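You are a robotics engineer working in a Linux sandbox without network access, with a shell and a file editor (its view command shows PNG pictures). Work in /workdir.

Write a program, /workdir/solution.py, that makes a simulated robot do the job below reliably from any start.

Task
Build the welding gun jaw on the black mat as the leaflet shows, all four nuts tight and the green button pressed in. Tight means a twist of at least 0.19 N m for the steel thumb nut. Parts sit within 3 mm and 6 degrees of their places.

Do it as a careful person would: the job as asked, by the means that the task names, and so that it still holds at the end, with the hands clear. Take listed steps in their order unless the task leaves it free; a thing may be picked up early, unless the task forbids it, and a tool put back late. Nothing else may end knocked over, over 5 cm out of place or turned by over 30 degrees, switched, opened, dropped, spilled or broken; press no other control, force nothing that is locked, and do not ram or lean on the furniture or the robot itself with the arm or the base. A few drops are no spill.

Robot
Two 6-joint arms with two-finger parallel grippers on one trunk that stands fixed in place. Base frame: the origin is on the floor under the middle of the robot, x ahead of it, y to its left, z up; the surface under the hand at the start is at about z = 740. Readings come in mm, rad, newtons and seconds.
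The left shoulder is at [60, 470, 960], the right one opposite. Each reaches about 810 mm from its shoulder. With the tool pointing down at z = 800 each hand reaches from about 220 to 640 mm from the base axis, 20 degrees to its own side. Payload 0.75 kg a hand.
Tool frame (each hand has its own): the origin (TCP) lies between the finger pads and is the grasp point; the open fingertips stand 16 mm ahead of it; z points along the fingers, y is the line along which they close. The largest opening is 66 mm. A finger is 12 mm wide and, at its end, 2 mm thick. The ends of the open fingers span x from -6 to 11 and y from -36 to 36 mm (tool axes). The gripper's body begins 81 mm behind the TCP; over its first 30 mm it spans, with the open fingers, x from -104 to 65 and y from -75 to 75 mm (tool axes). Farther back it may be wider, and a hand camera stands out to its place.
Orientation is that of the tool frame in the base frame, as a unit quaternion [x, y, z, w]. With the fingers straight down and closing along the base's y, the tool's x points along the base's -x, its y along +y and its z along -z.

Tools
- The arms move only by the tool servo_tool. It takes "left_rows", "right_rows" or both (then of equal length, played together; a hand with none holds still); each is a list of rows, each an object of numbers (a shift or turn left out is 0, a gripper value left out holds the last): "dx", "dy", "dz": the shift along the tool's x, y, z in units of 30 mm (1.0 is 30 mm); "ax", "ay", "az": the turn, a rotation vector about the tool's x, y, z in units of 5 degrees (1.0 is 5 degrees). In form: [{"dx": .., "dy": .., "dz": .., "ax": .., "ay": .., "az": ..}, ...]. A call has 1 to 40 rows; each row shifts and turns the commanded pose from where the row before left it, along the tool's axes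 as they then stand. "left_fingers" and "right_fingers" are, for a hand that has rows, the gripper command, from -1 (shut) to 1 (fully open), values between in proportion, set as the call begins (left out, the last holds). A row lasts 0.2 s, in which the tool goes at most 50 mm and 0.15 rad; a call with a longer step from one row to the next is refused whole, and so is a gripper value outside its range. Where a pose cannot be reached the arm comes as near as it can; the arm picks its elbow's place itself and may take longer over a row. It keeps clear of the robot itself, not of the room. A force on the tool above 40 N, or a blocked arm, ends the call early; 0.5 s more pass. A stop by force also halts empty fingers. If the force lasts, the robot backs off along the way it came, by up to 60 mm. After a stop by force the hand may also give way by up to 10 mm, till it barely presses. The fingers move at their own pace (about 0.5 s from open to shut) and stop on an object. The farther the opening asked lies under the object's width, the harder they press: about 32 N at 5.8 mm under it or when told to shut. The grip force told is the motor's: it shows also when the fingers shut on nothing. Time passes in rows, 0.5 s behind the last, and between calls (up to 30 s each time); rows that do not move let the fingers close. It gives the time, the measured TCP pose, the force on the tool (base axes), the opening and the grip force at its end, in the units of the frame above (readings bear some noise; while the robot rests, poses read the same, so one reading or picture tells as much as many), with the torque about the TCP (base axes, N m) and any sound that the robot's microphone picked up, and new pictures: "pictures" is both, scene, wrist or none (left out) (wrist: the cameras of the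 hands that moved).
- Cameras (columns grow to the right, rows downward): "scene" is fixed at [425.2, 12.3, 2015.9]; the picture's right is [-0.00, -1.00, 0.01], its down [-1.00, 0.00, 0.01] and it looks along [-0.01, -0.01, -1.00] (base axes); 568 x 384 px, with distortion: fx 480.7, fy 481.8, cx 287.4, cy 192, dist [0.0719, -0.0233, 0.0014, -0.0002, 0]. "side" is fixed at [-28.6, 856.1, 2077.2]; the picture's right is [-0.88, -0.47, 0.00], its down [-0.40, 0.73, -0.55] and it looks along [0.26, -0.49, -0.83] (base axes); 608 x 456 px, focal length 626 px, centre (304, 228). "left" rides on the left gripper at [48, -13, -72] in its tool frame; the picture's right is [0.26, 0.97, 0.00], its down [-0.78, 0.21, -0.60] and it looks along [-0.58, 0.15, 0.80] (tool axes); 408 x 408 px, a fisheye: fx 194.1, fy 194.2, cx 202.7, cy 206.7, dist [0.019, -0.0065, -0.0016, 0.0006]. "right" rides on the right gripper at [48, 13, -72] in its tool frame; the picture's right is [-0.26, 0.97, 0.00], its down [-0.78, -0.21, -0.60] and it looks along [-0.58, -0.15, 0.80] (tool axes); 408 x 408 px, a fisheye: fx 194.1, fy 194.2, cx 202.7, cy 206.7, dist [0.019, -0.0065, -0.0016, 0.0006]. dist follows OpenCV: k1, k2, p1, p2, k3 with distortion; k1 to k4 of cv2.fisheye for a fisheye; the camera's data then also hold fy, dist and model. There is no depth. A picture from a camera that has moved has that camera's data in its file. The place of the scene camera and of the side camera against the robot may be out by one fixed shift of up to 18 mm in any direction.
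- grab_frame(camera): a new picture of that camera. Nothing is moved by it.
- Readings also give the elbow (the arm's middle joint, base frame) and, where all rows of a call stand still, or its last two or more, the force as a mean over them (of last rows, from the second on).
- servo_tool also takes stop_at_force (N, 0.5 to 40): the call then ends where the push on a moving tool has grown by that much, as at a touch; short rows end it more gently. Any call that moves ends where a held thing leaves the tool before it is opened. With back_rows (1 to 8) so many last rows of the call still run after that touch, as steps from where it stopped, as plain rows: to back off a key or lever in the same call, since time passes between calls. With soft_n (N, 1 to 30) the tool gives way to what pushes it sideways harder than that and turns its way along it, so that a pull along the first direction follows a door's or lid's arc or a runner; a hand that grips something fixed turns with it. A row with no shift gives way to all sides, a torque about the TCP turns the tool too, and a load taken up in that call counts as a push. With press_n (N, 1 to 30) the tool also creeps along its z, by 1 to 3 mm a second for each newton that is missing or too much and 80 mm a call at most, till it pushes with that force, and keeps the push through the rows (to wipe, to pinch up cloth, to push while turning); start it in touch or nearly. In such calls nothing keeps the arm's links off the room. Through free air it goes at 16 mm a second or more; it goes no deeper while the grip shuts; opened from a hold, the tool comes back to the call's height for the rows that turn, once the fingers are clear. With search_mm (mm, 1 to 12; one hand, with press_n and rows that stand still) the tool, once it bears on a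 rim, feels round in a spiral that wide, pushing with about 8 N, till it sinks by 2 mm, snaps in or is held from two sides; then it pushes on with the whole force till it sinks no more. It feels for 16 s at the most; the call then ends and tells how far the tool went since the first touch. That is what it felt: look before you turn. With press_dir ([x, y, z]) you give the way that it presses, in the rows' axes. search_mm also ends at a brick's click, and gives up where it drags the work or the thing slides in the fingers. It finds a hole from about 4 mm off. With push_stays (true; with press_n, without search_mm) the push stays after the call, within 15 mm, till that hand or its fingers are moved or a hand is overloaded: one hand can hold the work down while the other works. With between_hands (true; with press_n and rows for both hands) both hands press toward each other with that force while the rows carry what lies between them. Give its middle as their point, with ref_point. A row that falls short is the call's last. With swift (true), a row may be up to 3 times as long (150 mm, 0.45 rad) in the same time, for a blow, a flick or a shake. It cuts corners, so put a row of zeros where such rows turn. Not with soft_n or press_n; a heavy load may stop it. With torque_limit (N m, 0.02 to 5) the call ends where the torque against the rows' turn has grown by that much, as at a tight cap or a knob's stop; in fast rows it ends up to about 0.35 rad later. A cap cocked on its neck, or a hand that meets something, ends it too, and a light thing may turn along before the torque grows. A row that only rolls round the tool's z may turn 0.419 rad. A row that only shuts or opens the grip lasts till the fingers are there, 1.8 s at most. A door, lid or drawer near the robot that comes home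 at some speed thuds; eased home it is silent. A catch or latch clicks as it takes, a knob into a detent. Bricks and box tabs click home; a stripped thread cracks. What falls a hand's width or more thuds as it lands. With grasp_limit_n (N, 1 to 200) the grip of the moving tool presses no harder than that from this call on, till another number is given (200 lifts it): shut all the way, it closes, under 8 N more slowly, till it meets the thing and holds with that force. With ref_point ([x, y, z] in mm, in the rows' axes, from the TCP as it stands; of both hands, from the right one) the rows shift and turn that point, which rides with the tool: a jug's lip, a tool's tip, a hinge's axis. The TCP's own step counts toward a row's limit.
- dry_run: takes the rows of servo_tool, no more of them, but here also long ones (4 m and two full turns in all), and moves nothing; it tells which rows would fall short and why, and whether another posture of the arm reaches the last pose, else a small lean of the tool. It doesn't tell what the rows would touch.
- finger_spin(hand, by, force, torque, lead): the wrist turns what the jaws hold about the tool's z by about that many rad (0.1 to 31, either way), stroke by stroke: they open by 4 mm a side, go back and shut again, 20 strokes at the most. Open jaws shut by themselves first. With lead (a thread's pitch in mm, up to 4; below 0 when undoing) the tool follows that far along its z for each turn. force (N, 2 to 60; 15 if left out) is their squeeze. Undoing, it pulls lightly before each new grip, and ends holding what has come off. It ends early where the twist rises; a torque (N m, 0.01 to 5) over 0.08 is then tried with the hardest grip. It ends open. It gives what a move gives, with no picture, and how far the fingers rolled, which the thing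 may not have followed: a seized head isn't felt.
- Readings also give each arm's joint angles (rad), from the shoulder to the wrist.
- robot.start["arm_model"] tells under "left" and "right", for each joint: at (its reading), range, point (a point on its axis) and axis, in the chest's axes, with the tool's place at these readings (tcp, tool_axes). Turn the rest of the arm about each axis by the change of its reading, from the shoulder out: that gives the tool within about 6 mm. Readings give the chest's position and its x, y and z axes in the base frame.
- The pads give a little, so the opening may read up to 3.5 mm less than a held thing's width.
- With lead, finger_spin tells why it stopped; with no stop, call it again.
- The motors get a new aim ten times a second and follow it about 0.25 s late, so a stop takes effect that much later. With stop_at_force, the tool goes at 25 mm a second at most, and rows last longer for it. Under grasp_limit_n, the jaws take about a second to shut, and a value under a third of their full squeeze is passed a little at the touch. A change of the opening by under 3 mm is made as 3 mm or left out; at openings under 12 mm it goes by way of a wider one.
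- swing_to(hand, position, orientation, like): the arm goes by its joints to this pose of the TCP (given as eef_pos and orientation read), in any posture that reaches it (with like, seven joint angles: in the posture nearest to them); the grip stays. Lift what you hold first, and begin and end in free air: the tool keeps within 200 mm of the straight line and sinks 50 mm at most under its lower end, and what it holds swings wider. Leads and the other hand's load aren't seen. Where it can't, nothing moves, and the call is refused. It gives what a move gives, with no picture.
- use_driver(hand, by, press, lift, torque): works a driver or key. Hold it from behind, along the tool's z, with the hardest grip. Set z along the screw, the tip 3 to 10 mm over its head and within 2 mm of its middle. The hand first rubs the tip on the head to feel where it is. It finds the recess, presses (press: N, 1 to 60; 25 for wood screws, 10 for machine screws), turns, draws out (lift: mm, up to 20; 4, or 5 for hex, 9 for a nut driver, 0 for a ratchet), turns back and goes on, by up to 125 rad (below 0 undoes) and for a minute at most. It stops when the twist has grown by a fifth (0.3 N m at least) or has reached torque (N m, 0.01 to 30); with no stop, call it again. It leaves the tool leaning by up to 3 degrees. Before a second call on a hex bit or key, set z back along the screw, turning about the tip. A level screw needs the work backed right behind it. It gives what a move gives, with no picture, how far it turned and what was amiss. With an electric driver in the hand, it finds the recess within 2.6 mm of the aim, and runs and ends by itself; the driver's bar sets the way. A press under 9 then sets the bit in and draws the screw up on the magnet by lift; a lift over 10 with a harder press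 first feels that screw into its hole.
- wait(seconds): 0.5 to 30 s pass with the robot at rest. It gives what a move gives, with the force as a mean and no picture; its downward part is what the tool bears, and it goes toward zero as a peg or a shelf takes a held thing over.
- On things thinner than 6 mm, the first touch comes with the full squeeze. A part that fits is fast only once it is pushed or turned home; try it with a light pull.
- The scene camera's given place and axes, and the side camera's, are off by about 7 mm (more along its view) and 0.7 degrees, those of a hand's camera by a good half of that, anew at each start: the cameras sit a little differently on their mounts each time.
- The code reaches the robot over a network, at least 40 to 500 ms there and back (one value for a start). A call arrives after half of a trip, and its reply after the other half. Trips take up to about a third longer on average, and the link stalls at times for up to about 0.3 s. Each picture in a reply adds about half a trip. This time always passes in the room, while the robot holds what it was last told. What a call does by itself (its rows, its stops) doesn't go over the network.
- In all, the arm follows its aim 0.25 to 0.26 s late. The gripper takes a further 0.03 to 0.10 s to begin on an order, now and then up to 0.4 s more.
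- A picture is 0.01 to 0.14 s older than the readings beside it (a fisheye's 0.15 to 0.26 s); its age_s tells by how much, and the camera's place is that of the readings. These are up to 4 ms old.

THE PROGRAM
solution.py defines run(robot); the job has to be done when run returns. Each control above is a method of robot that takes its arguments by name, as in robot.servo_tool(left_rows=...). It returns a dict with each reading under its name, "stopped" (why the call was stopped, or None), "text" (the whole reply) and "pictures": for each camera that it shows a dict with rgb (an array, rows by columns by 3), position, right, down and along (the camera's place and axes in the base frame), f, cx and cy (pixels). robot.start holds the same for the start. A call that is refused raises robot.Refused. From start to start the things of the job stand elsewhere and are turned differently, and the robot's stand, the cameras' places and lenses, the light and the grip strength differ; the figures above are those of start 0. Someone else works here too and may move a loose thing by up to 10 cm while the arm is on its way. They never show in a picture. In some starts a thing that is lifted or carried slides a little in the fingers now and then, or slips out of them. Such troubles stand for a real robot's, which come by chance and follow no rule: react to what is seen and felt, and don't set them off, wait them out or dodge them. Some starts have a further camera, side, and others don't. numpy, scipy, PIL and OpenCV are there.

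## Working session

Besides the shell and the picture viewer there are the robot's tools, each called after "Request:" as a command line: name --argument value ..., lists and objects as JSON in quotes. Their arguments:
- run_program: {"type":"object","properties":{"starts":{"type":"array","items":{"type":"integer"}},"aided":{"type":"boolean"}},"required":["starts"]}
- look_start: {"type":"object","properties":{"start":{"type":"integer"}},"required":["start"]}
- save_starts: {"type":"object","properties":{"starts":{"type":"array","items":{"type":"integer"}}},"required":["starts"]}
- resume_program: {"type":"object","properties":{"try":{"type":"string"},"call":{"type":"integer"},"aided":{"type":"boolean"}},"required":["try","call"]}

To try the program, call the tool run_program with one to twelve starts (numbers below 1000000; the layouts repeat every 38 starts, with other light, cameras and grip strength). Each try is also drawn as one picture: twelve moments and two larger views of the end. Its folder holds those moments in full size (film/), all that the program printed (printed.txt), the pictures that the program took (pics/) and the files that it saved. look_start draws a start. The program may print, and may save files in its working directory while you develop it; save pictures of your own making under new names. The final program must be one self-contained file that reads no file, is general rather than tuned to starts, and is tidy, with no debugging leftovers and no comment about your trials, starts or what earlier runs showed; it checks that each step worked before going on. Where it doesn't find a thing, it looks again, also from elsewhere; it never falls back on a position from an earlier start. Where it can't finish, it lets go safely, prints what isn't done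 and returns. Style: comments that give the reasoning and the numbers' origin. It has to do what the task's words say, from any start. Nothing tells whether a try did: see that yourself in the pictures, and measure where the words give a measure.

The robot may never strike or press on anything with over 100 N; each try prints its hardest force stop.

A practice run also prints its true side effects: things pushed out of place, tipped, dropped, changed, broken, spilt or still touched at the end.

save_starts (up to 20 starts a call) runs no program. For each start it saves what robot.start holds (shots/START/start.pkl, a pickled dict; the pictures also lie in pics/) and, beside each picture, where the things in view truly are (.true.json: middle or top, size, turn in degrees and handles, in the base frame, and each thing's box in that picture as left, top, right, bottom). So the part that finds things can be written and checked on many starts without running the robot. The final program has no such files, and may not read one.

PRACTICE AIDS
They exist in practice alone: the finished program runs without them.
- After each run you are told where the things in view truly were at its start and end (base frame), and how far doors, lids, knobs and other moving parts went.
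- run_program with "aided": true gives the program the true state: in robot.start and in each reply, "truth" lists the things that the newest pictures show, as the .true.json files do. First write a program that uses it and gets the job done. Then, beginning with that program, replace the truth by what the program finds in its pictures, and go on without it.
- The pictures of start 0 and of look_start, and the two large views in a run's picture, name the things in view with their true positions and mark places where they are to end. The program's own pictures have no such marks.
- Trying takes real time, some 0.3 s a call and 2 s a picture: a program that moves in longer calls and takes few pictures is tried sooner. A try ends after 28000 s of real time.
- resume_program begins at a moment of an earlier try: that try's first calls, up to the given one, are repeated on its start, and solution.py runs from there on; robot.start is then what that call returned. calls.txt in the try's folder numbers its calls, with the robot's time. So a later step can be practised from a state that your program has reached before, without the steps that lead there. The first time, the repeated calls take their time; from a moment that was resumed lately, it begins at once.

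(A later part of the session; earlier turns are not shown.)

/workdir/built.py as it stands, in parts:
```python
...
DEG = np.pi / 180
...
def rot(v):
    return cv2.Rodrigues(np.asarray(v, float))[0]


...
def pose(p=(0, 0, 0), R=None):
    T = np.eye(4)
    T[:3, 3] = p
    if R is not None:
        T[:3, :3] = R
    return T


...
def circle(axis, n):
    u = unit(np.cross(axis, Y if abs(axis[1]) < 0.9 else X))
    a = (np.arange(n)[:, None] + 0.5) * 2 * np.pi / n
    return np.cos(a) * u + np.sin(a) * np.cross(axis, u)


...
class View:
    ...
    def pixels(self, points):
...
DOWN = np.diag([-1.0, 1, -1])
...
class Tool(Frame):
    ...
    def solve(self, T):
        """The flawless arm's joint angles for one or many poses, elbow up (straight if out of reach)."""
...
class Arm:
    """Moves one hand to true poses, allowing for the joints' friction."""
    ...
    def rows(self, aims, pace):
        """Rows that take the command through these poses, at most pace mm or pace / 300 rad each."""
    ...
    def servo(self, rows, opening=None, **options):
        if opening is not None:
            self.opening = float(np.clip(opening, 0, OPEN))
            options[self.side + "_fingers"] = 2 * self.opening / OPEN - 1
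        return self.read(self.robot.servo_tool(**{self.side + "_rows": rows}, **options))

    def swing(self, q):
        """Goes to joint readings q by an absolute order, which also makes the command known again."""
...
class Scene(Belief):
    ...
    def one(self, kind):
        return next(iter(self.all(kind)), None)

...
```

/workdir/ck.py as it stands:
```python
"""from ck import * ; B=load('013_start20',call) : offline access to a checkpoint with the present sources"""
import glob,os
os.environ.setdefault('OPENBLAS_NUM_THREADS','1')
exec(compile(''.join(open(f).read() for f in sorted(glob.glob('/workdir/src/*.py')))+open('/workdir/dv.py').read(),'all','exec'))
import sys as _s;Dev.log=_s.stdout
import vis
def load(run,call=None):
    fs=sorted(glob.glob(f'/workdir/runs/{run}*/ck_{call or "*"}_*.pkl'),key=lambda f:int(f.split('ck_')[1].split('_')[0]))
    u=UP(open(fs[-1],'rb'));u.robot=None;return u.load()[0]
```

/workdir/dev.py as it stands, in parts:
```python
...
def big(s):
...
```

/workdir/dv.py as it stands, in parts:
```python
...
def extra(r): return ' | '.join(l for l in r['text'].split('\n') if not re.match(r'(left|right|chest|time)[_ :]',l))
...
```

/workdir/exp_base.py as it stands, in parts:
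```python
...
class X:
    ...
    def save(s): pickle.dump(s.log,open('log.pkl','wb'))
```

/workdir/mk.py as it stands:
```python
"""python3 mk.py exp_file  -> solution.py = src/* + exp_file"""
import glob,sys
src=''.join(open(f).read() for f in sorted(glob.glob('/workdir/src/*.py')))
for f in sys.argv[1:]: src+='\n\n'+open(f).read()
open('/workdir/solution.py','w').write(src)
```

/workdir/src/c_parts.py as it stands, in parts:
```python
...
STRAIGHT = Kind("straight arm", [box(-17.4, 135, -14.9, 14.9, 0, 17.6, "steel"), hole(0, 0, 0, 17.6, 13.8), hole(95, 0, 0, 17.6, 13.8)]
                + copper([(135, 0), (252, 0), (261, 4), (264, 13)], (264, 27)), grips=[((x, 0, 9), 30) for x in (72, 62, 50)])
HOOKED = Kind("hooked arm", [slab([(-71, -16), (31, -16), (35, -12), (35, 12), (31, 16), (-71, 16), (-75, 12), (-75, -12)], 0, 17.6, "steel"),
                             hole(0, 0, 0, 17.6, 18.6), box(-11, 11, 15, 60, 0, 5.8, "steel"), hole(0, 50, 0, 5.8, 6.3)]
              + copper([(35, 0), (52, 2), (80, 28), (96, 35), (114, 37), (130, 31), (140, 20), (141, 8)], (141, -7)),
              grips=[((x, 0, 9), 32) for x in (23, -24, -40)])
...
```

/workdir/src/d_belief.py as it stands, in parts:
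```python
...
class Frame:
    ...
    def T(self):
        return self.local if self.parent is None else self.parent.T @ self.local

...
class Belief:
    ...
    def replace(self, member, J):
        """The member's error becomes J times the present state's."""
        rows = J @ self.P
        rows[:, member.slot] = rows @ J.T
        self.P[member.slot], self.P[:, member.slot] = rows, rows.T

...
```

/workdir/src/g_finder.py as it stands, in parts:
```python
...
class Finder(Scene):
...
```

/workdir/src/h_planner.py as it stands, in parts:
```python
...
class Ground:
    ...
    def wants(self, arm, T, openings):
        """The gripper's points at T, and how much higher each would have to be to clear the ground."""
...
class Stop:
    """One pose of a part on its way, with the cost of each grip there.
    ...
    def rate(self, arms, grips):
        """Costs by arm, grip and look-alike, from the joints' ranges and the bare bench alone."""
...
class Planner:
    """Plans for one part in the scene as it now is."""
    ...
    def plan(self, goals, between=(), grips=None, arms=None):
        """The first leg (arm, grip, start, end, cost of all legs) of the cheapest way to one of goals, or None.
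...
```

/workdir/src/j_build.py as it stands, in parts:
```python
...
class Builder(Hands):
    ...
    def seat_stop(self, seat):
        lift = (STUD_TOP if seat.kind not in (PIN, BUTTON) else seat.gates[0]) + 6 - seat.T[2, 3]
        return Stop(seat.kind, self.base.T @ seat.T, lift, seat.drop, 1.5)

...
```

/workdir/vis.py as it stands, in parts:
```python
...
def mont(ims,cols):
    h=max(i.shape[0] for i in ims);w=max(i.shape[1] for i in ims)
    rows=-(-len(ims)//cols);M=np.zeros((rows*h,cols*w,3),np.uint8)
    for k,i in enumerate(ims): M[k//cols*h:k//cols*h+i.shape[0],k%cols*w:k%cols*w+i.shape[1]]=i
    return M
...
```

View /workdir/v/a.png

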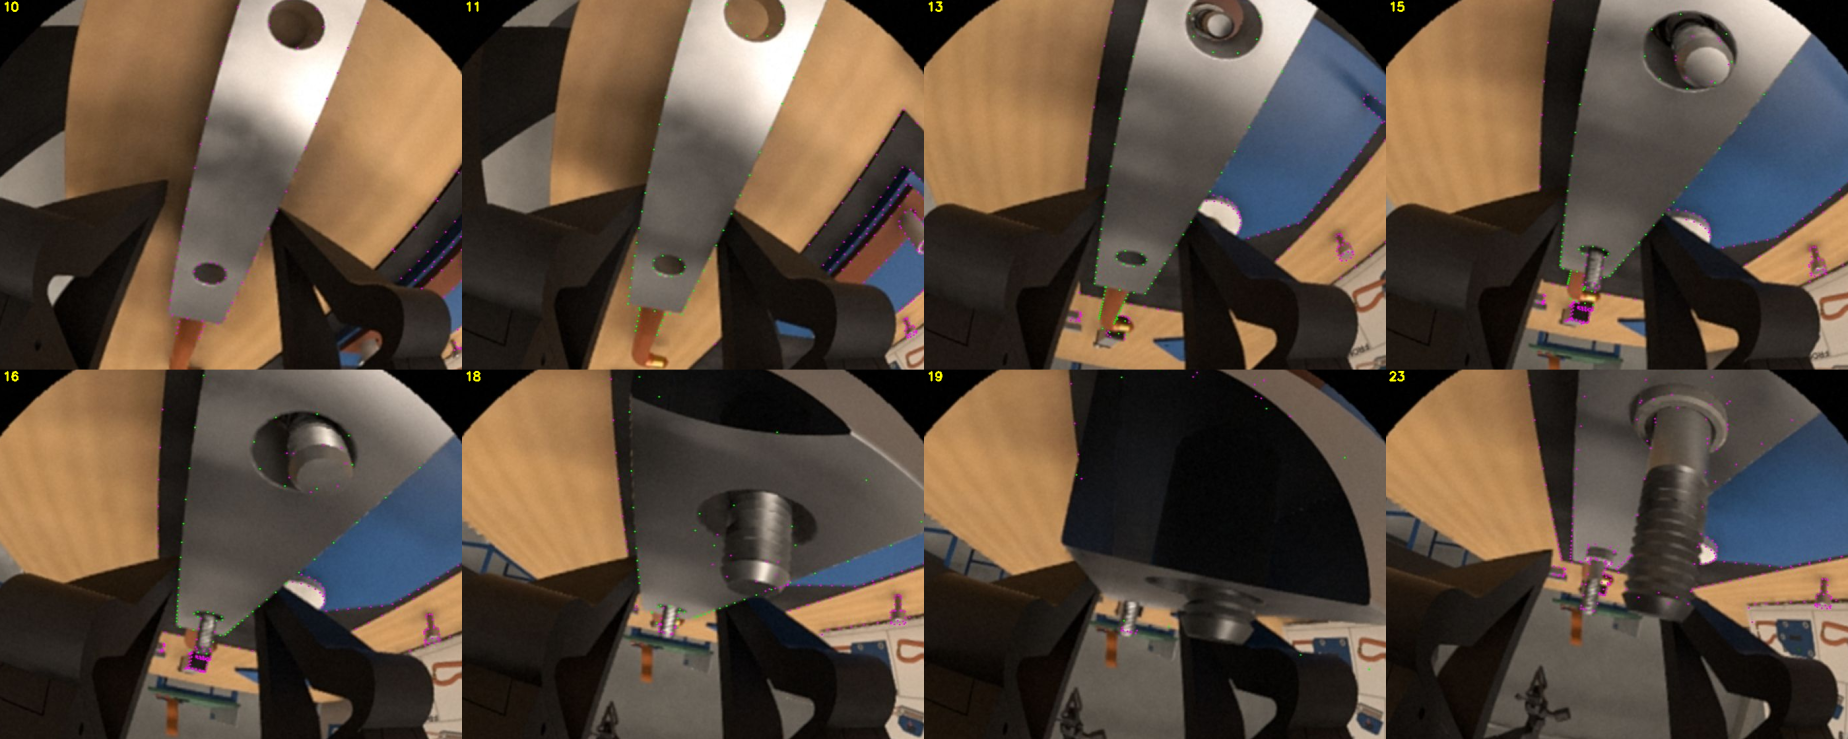

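```bash
cd /workdir && sed -i 's/grips=\[((x, 0, 9), 30) for x in (72, 62, 50)\]/grips=[((x, 0, 9), 30) for x in (101, 92)]/' src/c_parts.py && cat > t25.py <<'E'
from ck import *
B=load('014_start1');t=B.scene.one(HOOKED);print(t.T)
P=Planner(B.scene,B.arms,t);G=P.GRIPS[HOOKED];s=Stop(HOOKED,t.T);s.rate(B.arms,G)
print(len(G['T']),np.isfinite(s.costs).sum((1,2)))
g=B.seat_stop(B.seats[6]);g.rate(B.arms,G);print(np.isfinite(g.costs).sum((1,2)),np.isfinite(g.best+s.best).sum(1))
for st in(s,g):
  for a in(0,1):
    best=[]
    for i,k in np.argwhere(np.isfinite(st.costs[a])):
        p,w=P.fixed.wants(B.arms[a],st.tools[i,k],(32,39));best.append((w.max(),np.arccos(-st.tools[i,k,2,2])/DEG,*p[w.argmax()]))
    print(np.array(sorted(best)[:3]))
print(P.plan([g]) is None)
E
python3 t25.py; grep -c . runs/014_start1/log.txt; tail -22 runs/014_start1/log.txt | cut -c1-150 | head -8
```

```text
[[  0.01   1.     0.   254.29]
 [ -1.     0.01  -0.01 298.28]
 [ -0.01  -0.     1.   739.78]
 [  0.     0.     0.     1.  ]]
349 [304   0]
[127 175] [88  0]
[[ 25.03   0.47 191.01 317.59 824.97]
 [ 25.08   0.47 191.06 310.79 824.92]
 [ 25.15   0.47 191.13 301.59 824.85]]
[]
[[ -9.91  15.05 418.41  20.31 786.83]
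 [ -9.63  22.55 417.92  19.47 786.53]
 [ -7.98  15.05 418.41  19.79 784.9 ]]
[[  -9.29   44.95  409.1  -103.81  786.52]
 [  -9.04   37.45  466.59  -60.28  766.5 ]
 [  -8.5    29.95  466.59  -60.23  765.96]]
[0 0s]   plan NONE cpu0.0
True
90
[147 460s]    o38 l 0.76 s0.8 n6 F[-0.61  1.04 -3.43] w23.5 z809 cpu0.0
[147 460s]   plan left cost 1.01  -> GOAL [284.  66. 740.] tilt 0 q6 -1 open 40 rise 0.0  cpu0.0
[148 463s]    o39 l 0.88 s0.8 n4 F[-2.4   4.8   0.59] w23.5 z776 cpu0.0
[152 472s]    o40 l 0.86 s0.4 n3 F[ 3.13 -2.74 -0.97] w66.0 z849 cpu0.0
[153 476s]    o41 l 0.80 s0.4 n2 F[-2.9   3.03  0.33] w66.0 z851 cpu0.0
[153 476s]   plan NONE cpu0.1
[153 476s]   plan NONE cpu0.3
[153 476s] Traceback (most recent call last):
```

```bash
cd /workdir && ls shots/20/pics; python3 -c "
import cv2,vis,glob,numpy as np
ims=[cv2.imread(f)[...,::-1] for f in sorted(glob.glob('shots/20/pics/*.png')) if 'scene' in f or 'side' in f]
ims+=[cv2.resize(cv2.imread(f'runs/013_start20/o00{k}.jpg')[...,::-1],(456,456)) for k in (0,1)]
fs=sorted(glob.glob('runs/013_start20/pics/*left.png'));ims+=[cv2.imread(f)[...,::-1] for f in fs[12:15]]
vis.save('a',vis.mont(ims,3))"
```

```text
000_left.json
000_left.png
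000_left.true.json
000_right.json
000_right.png
000_right.true.json
000_scene.json
000_scene.png
000_scene.true.json
000_side.json
000_side.png
000_side.true.json
```

View /workdir/v/a.png

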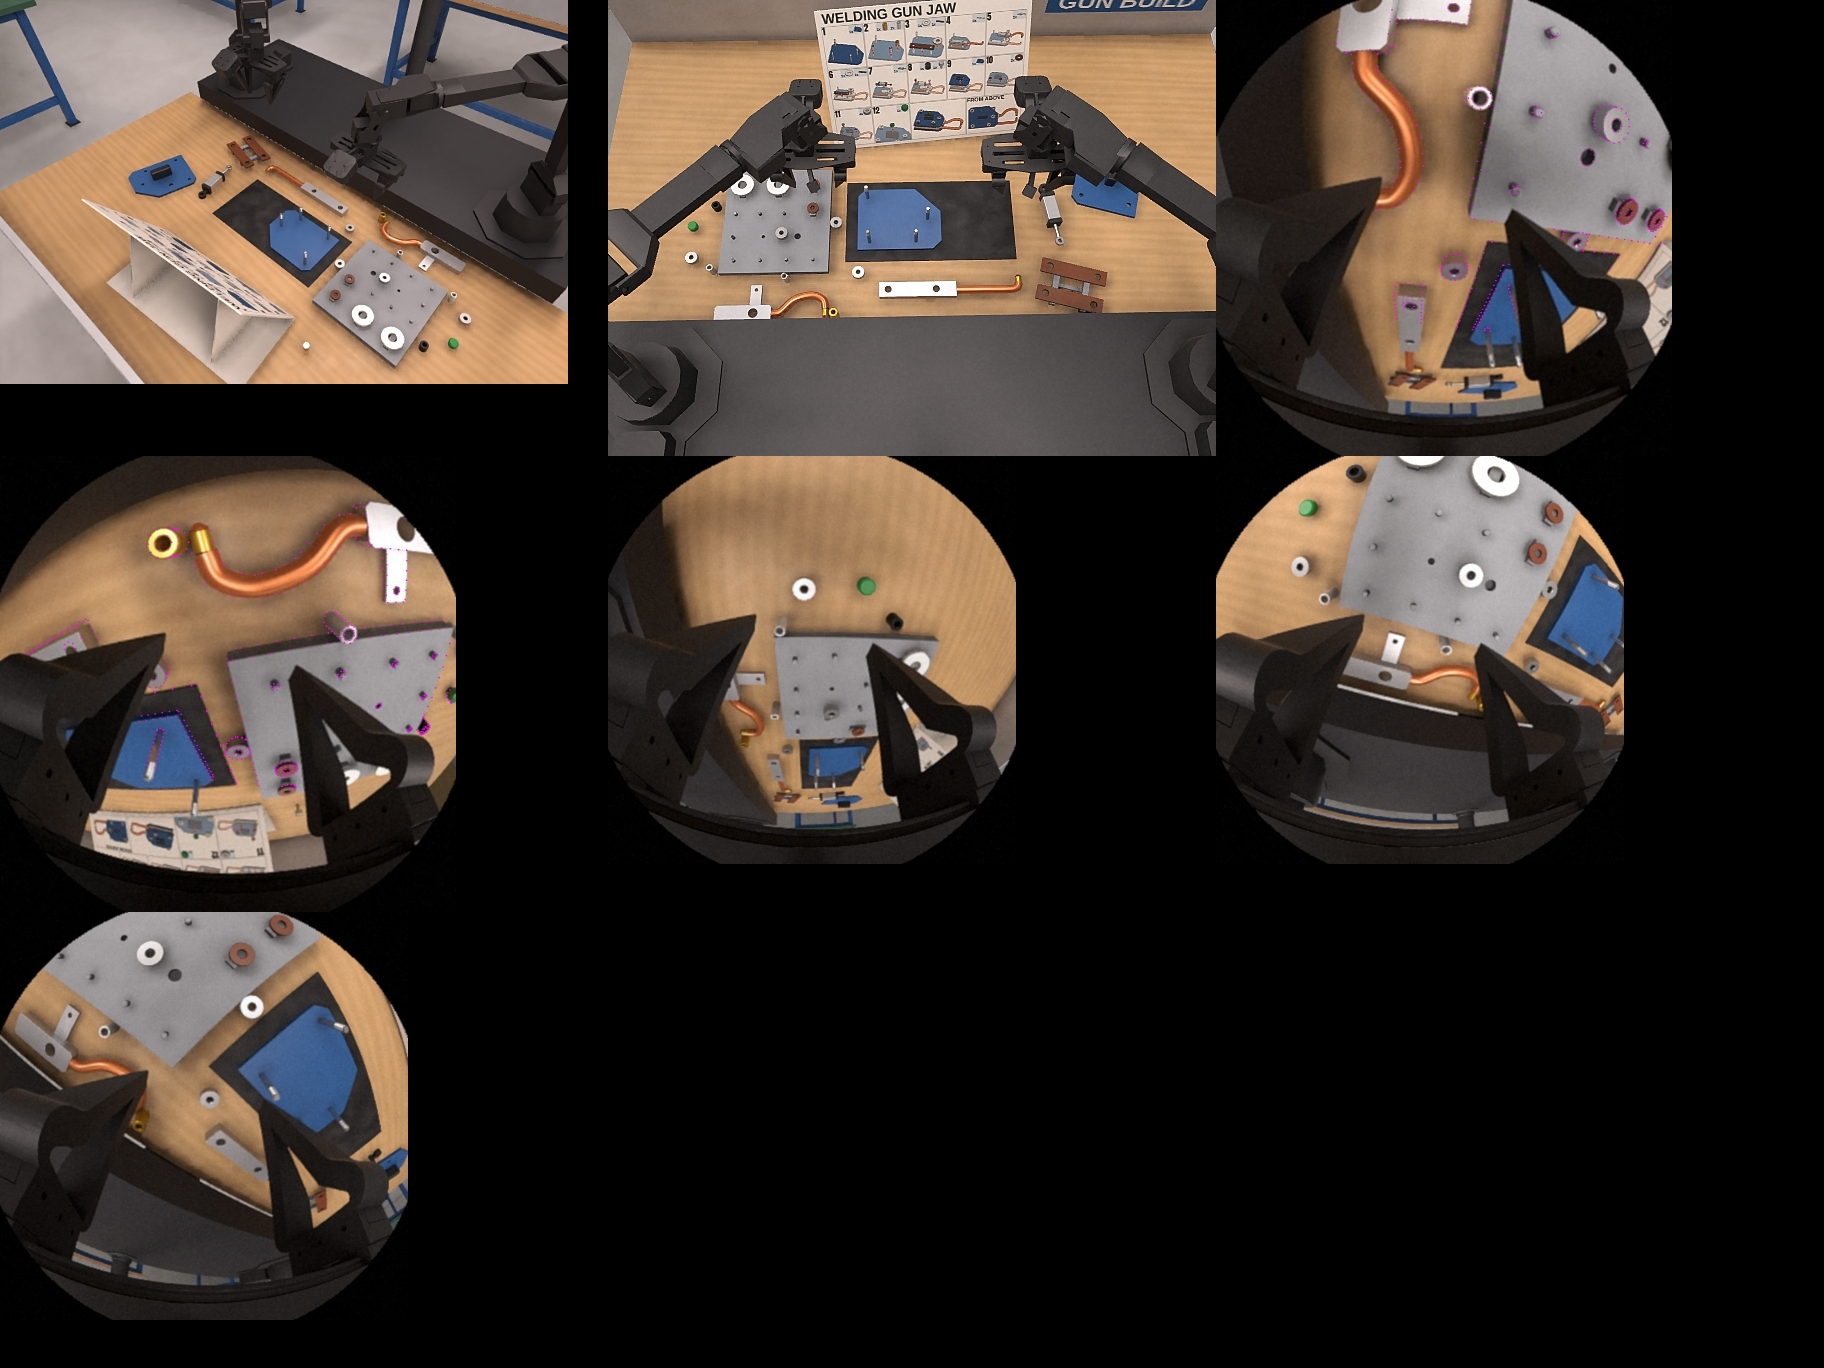

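```bash
cd /workdir && cat > x5.py <<'E'
def main(robot):
    S=Finder();a=Arm(robot,S,'left');a.swing(a.tool.solve(pose((300,300,930),DOWN)))
    def ok(T):
        aim=a.aim;rows=a.rows([pose(T[:3,3]*(1,1,0)+Z*930,T[:3,:3]),T],40);a.aim=aim
        return robot.dry_run(left_rows=rows[:40])
    for x in (300,230,170): print(x,extra(ok(pose((x,300,760),rot(-Z*np.pi/2)@DOWN)))[:400])
    for op in (66,20):
      a.servo([{}]*3,opening=op)
      for name,R in (('y-close cam near',DOWN),('x-close',rot(-Z*np.pi/2)@DOWN),('x-close2',rot(Z*np.pi/2)@DOWN),('y-close cam far',rot(-Z*np.pi*.95)@DOWN)):
        out=[]
        for z in (760,775,790,810,850):
            lo,hi=120,330
            for _ in range(6):
                m=(lo+hi)/2
                if 'short' in ok(pose((m,300,z),R))['text'].replace('none would fall short','').replace('o row',''): lo=m
                else: hi=m
            out.append((z,round(hi)))
        print(op,name,out)
E
python3 mk.py dv.py x5.py; cat > t26.py <<'E'
from dev import *
S,arms,d=big(1)
ims=[]
for v in [v for v in S.views if v.arm.side=='left'][11:15]:
    im=cv2.resize((np.clip(v.rgb/255*2.5,0,1)**.7*255).astype(np.uint8),None,fx=2.5,fy=2.5,interpolation=cv2.INTER_CUBIC)
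    for x,z,c in((182,835,(255,0,0)),(182,770,(0,255,0))):
        for p in v.pixels(np.array([(x,y,z) for y in range(-600,600,12)],float)): cv2.circle(im,tuple(np.round((p+.5)*2.5-.5).astype(int)),1,c,-1)
    ims.append(im[350:950,:])
vis.save('a',vis.mont(ims,2))
E
python3 t26.py
```

```text
(no output)
```

Request:
run_program --starts '[20]' --aided true

```text
start 20: the program ran to its end; ended at 90 s after 246 calls; force stops 0; side effects: none; picture: runs/015_start20/film.png
truly, at the start (base frame, mm): brown insulating strip middle [226.0, -273.0, 755.0], turned -106.0 degrees; white insulating sleeve middle [279.0, 286.0, 755.0], turned -119.0 degrees; white thrust washer middle [480.0, 387.0, 769.0], turned -90.0 degrees; brown insulating washer middle [480.0, 237.0, 768.0], turned -90.0 degrees; brown insulating strip middle [282.0, -289.0, 755.0], turned -106.0 degrees; white insulating sleeve middle [299.0, 436.0, 755.0], turned -7.0 degrees; white thrust washer middle [480.0, 312.0, 769.0], turned -90.0 degrees; brown insulating washer middle [425.0, 237.0, 768.0], turned -90.0 degrees; straight copper arm middle [258.0, -46.0, 749.0], turned -90.0 degrees; brass pivot bush middle [204.0, 187.0, 755.0], turned -133.0 degrees; hooked copper arm middle [230.0, 307.0, 749.0], turned -90.0 degrees; small air cylinder middle [410.0, -259.0, 754.0], turned -172.0 degrees; steel link pin middle [612.0, 260.0, 751.0], turned 177.0 degrees; black spacer middle [441.0, 443.0, 749.0], turned -78.0 degrees; blue handle plate middle [504.0, -394.0, 760.0], turned -17.0 degrees; green trigger button middle [395.0, 486.0, 749.0], turned 76.0 degrees
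truly, at the end (base frame, mm): brown insulating strip middle [226.0, -273.0, 755.0], turned -106.0 degrees; white insulating sleeve middle [279.0, 286.0, 755.0], turned -119.0 degrees; white thrust washer middle [480.0, 387.0, 769.0], turned -90.0 degrees; brown insulating washer middle [480.0, 237.0, 768.0], turned -90.0 degrees; brown insulating strip middle [282.0, -289.0, 755.0], turned -106.0 degrees; white insulating sleeve middle [299.0, 436.0, 755.0], turned -7.0 degrees; white thrust washer middle [480.0, 312.0, 769.0], turned -90.0 degrees; brown insulating washer middle [425.0, 237.0, 768.0], turned -90.0 degrees; straight copper arm middle [258.0, -46.0, 749.0], turned -90.0 degrees; brass pivot bush middle [204.0, 187.0, 755.0], turned -133.0 degrees; hooked copper arm middle [230.0, 307.0, 749.0], turned -90.0 degrees; small air cylinder middle [410.0, -259.0, 754.0], turned -172.0 degrees; steel link pin middle [612.0, 260.0, 751.0], turned 177.0 degrees; black spacer middle [441.0, 443.0, 749.0], turned -78.0 degrees; blue handle plate middle [504.0, -394.0, 760.0], turned -17.0 degrees; green trigger button middle [395.0, 486.0, 749.0], turned 76.0 degrees
300 every row is in reach
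230 
170 
66 y-close cam near [(760, 238), (775, 209), (790, 205), (810, 195), (850, 189)]
66 x-close [(760, 238), (775, 238), (790, 238), (810, 232), (850, 212)]
66 x-close2 [(760, 238), (775, 238), (790, 238), (810, 232), (850, 212)]
66 y-close cam far [(760, 215), (775, 215), (790, 212), (810, 202), (850, 123)]
20 y-close cam near [(760, 238), (775, 209), (790, 205), (810, 195), (850, 189)]
20 x-close [(760, 218), (775, 215), (790, 215), (810, 209), (850, 189)]
20 x-close2 [(760, 225), (775, 215), (790, 215), (810, 205), (850, 189)]
20 y-close cam far [(760, 212), (775, 212), (790, 205), (810, 199), (850, 123)]
```

View /workdir/v/a.png

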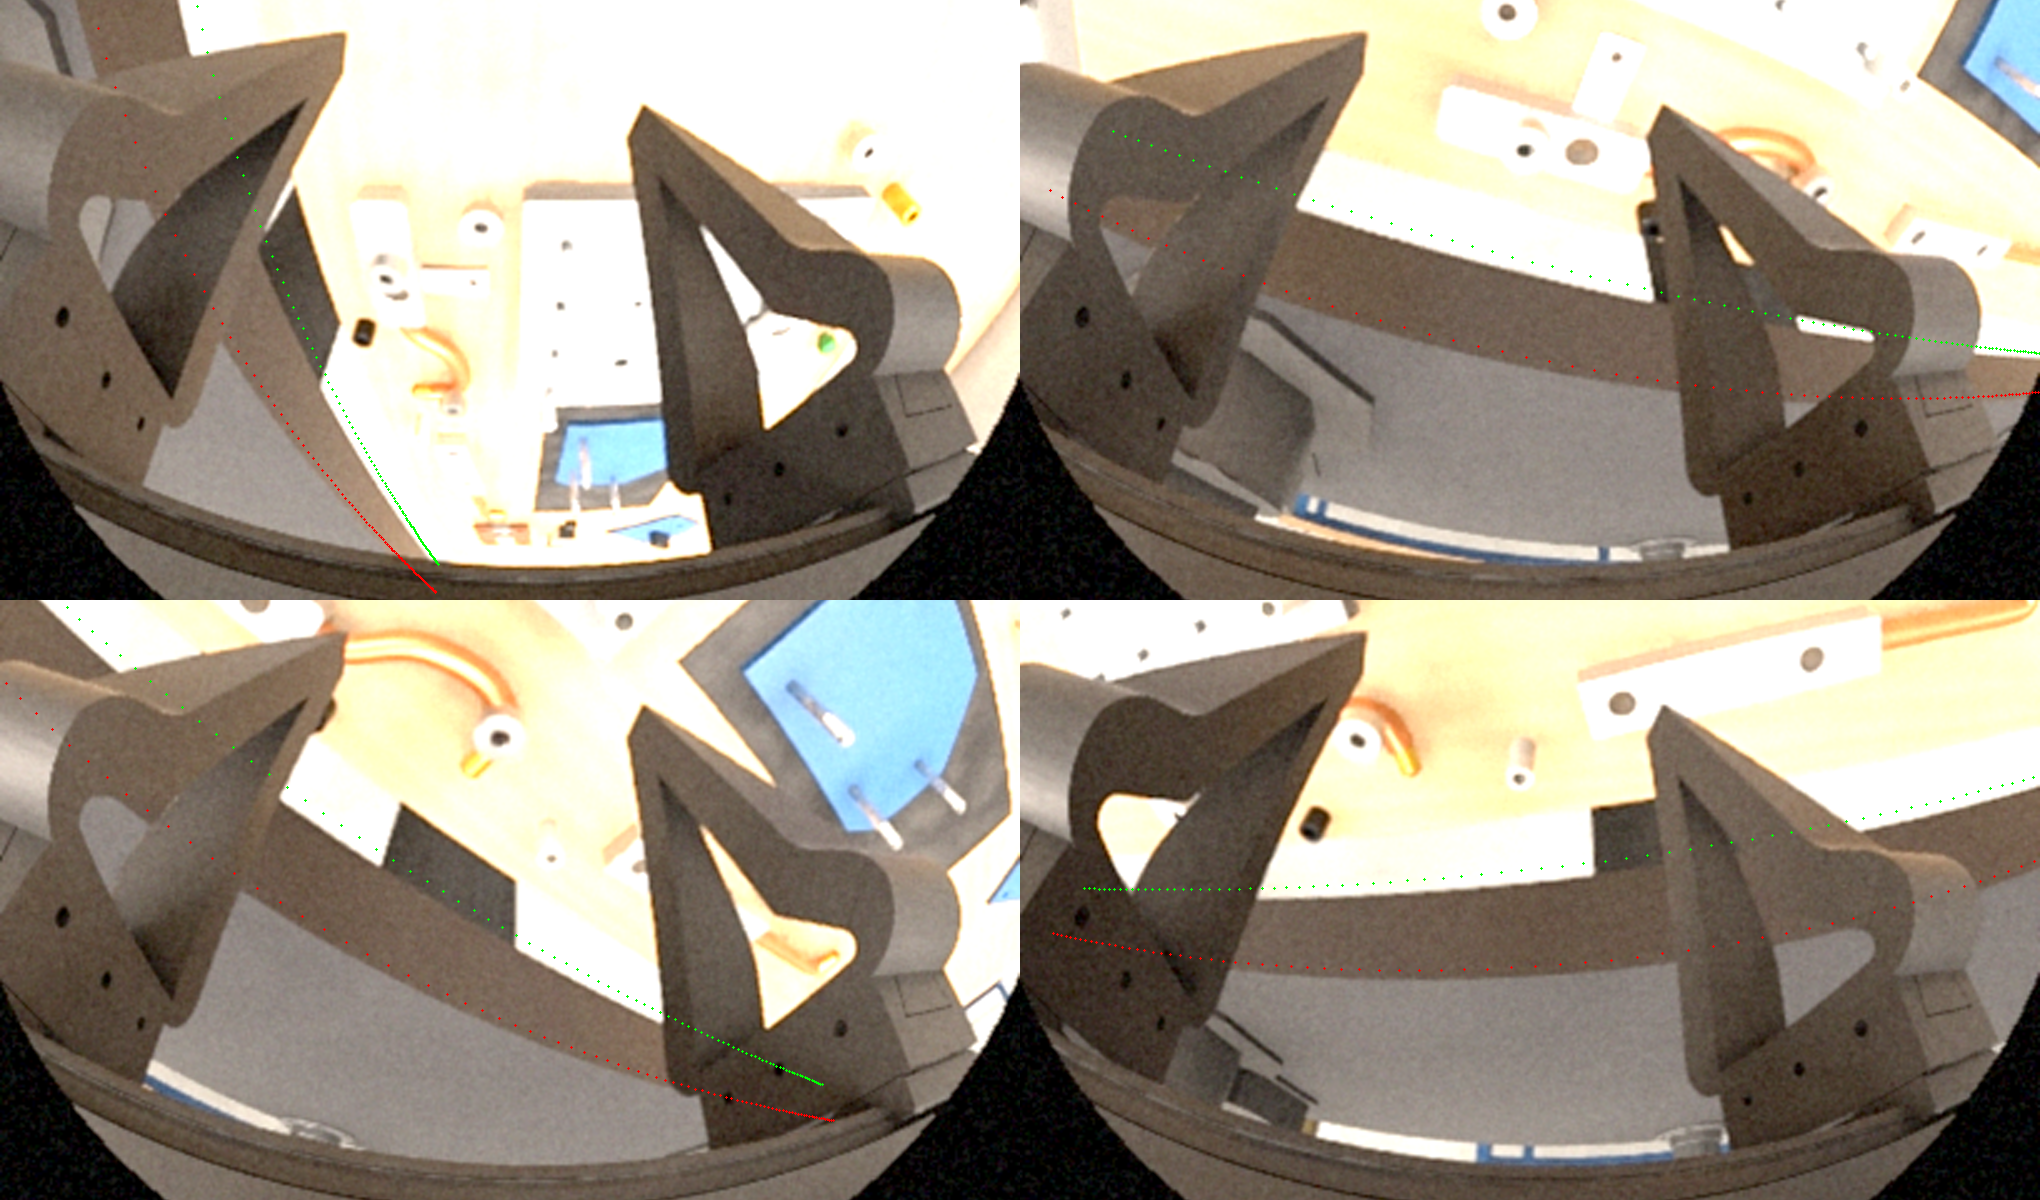

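```bash
cd /workdir; wc -l src/*; ls; ls runs | tail -5
```

```text
   265 src/a_geometry.py
   155 src/b_camera.py
   120 src/c_parts.py
   223 src/d_belief.py
   263 src/e_arm.py
   122 src/f_eyes.py
   489 src/g_finder.py
   239 src/h_planner.py
   211 src/i_hands.py
   150 src/j_build.py
  2237 total
aid.py
built.py
bundle.pkl
bundle.py
bundle2.pkl
ck.py
dev.py
dv.py
exp_base.py
fing.pkl
fing.py
fing2.pkl
kin.py
mk.py
mo.py
models_dev.py
pics
runs
shots
solution.py
src
start0
t1.py
t10.py
t11.py
t12.py
t13.py
t14.py
t15.py
t16.py
t17.py
t18.py
t19.py
t2.py
t20.py
t21.py
t22.py
t23.py
t24.py
t25.py
t26.py
t3.py
t4.py
t5.py
t6.py
t7.py
t8.py
t9.py
tab.py
v
vis.py
x1.py
x2.py
x3.py
x4.py
x5.py
xl.py
012_start9
013_start1
013_start20
014_start1
015_start20
```

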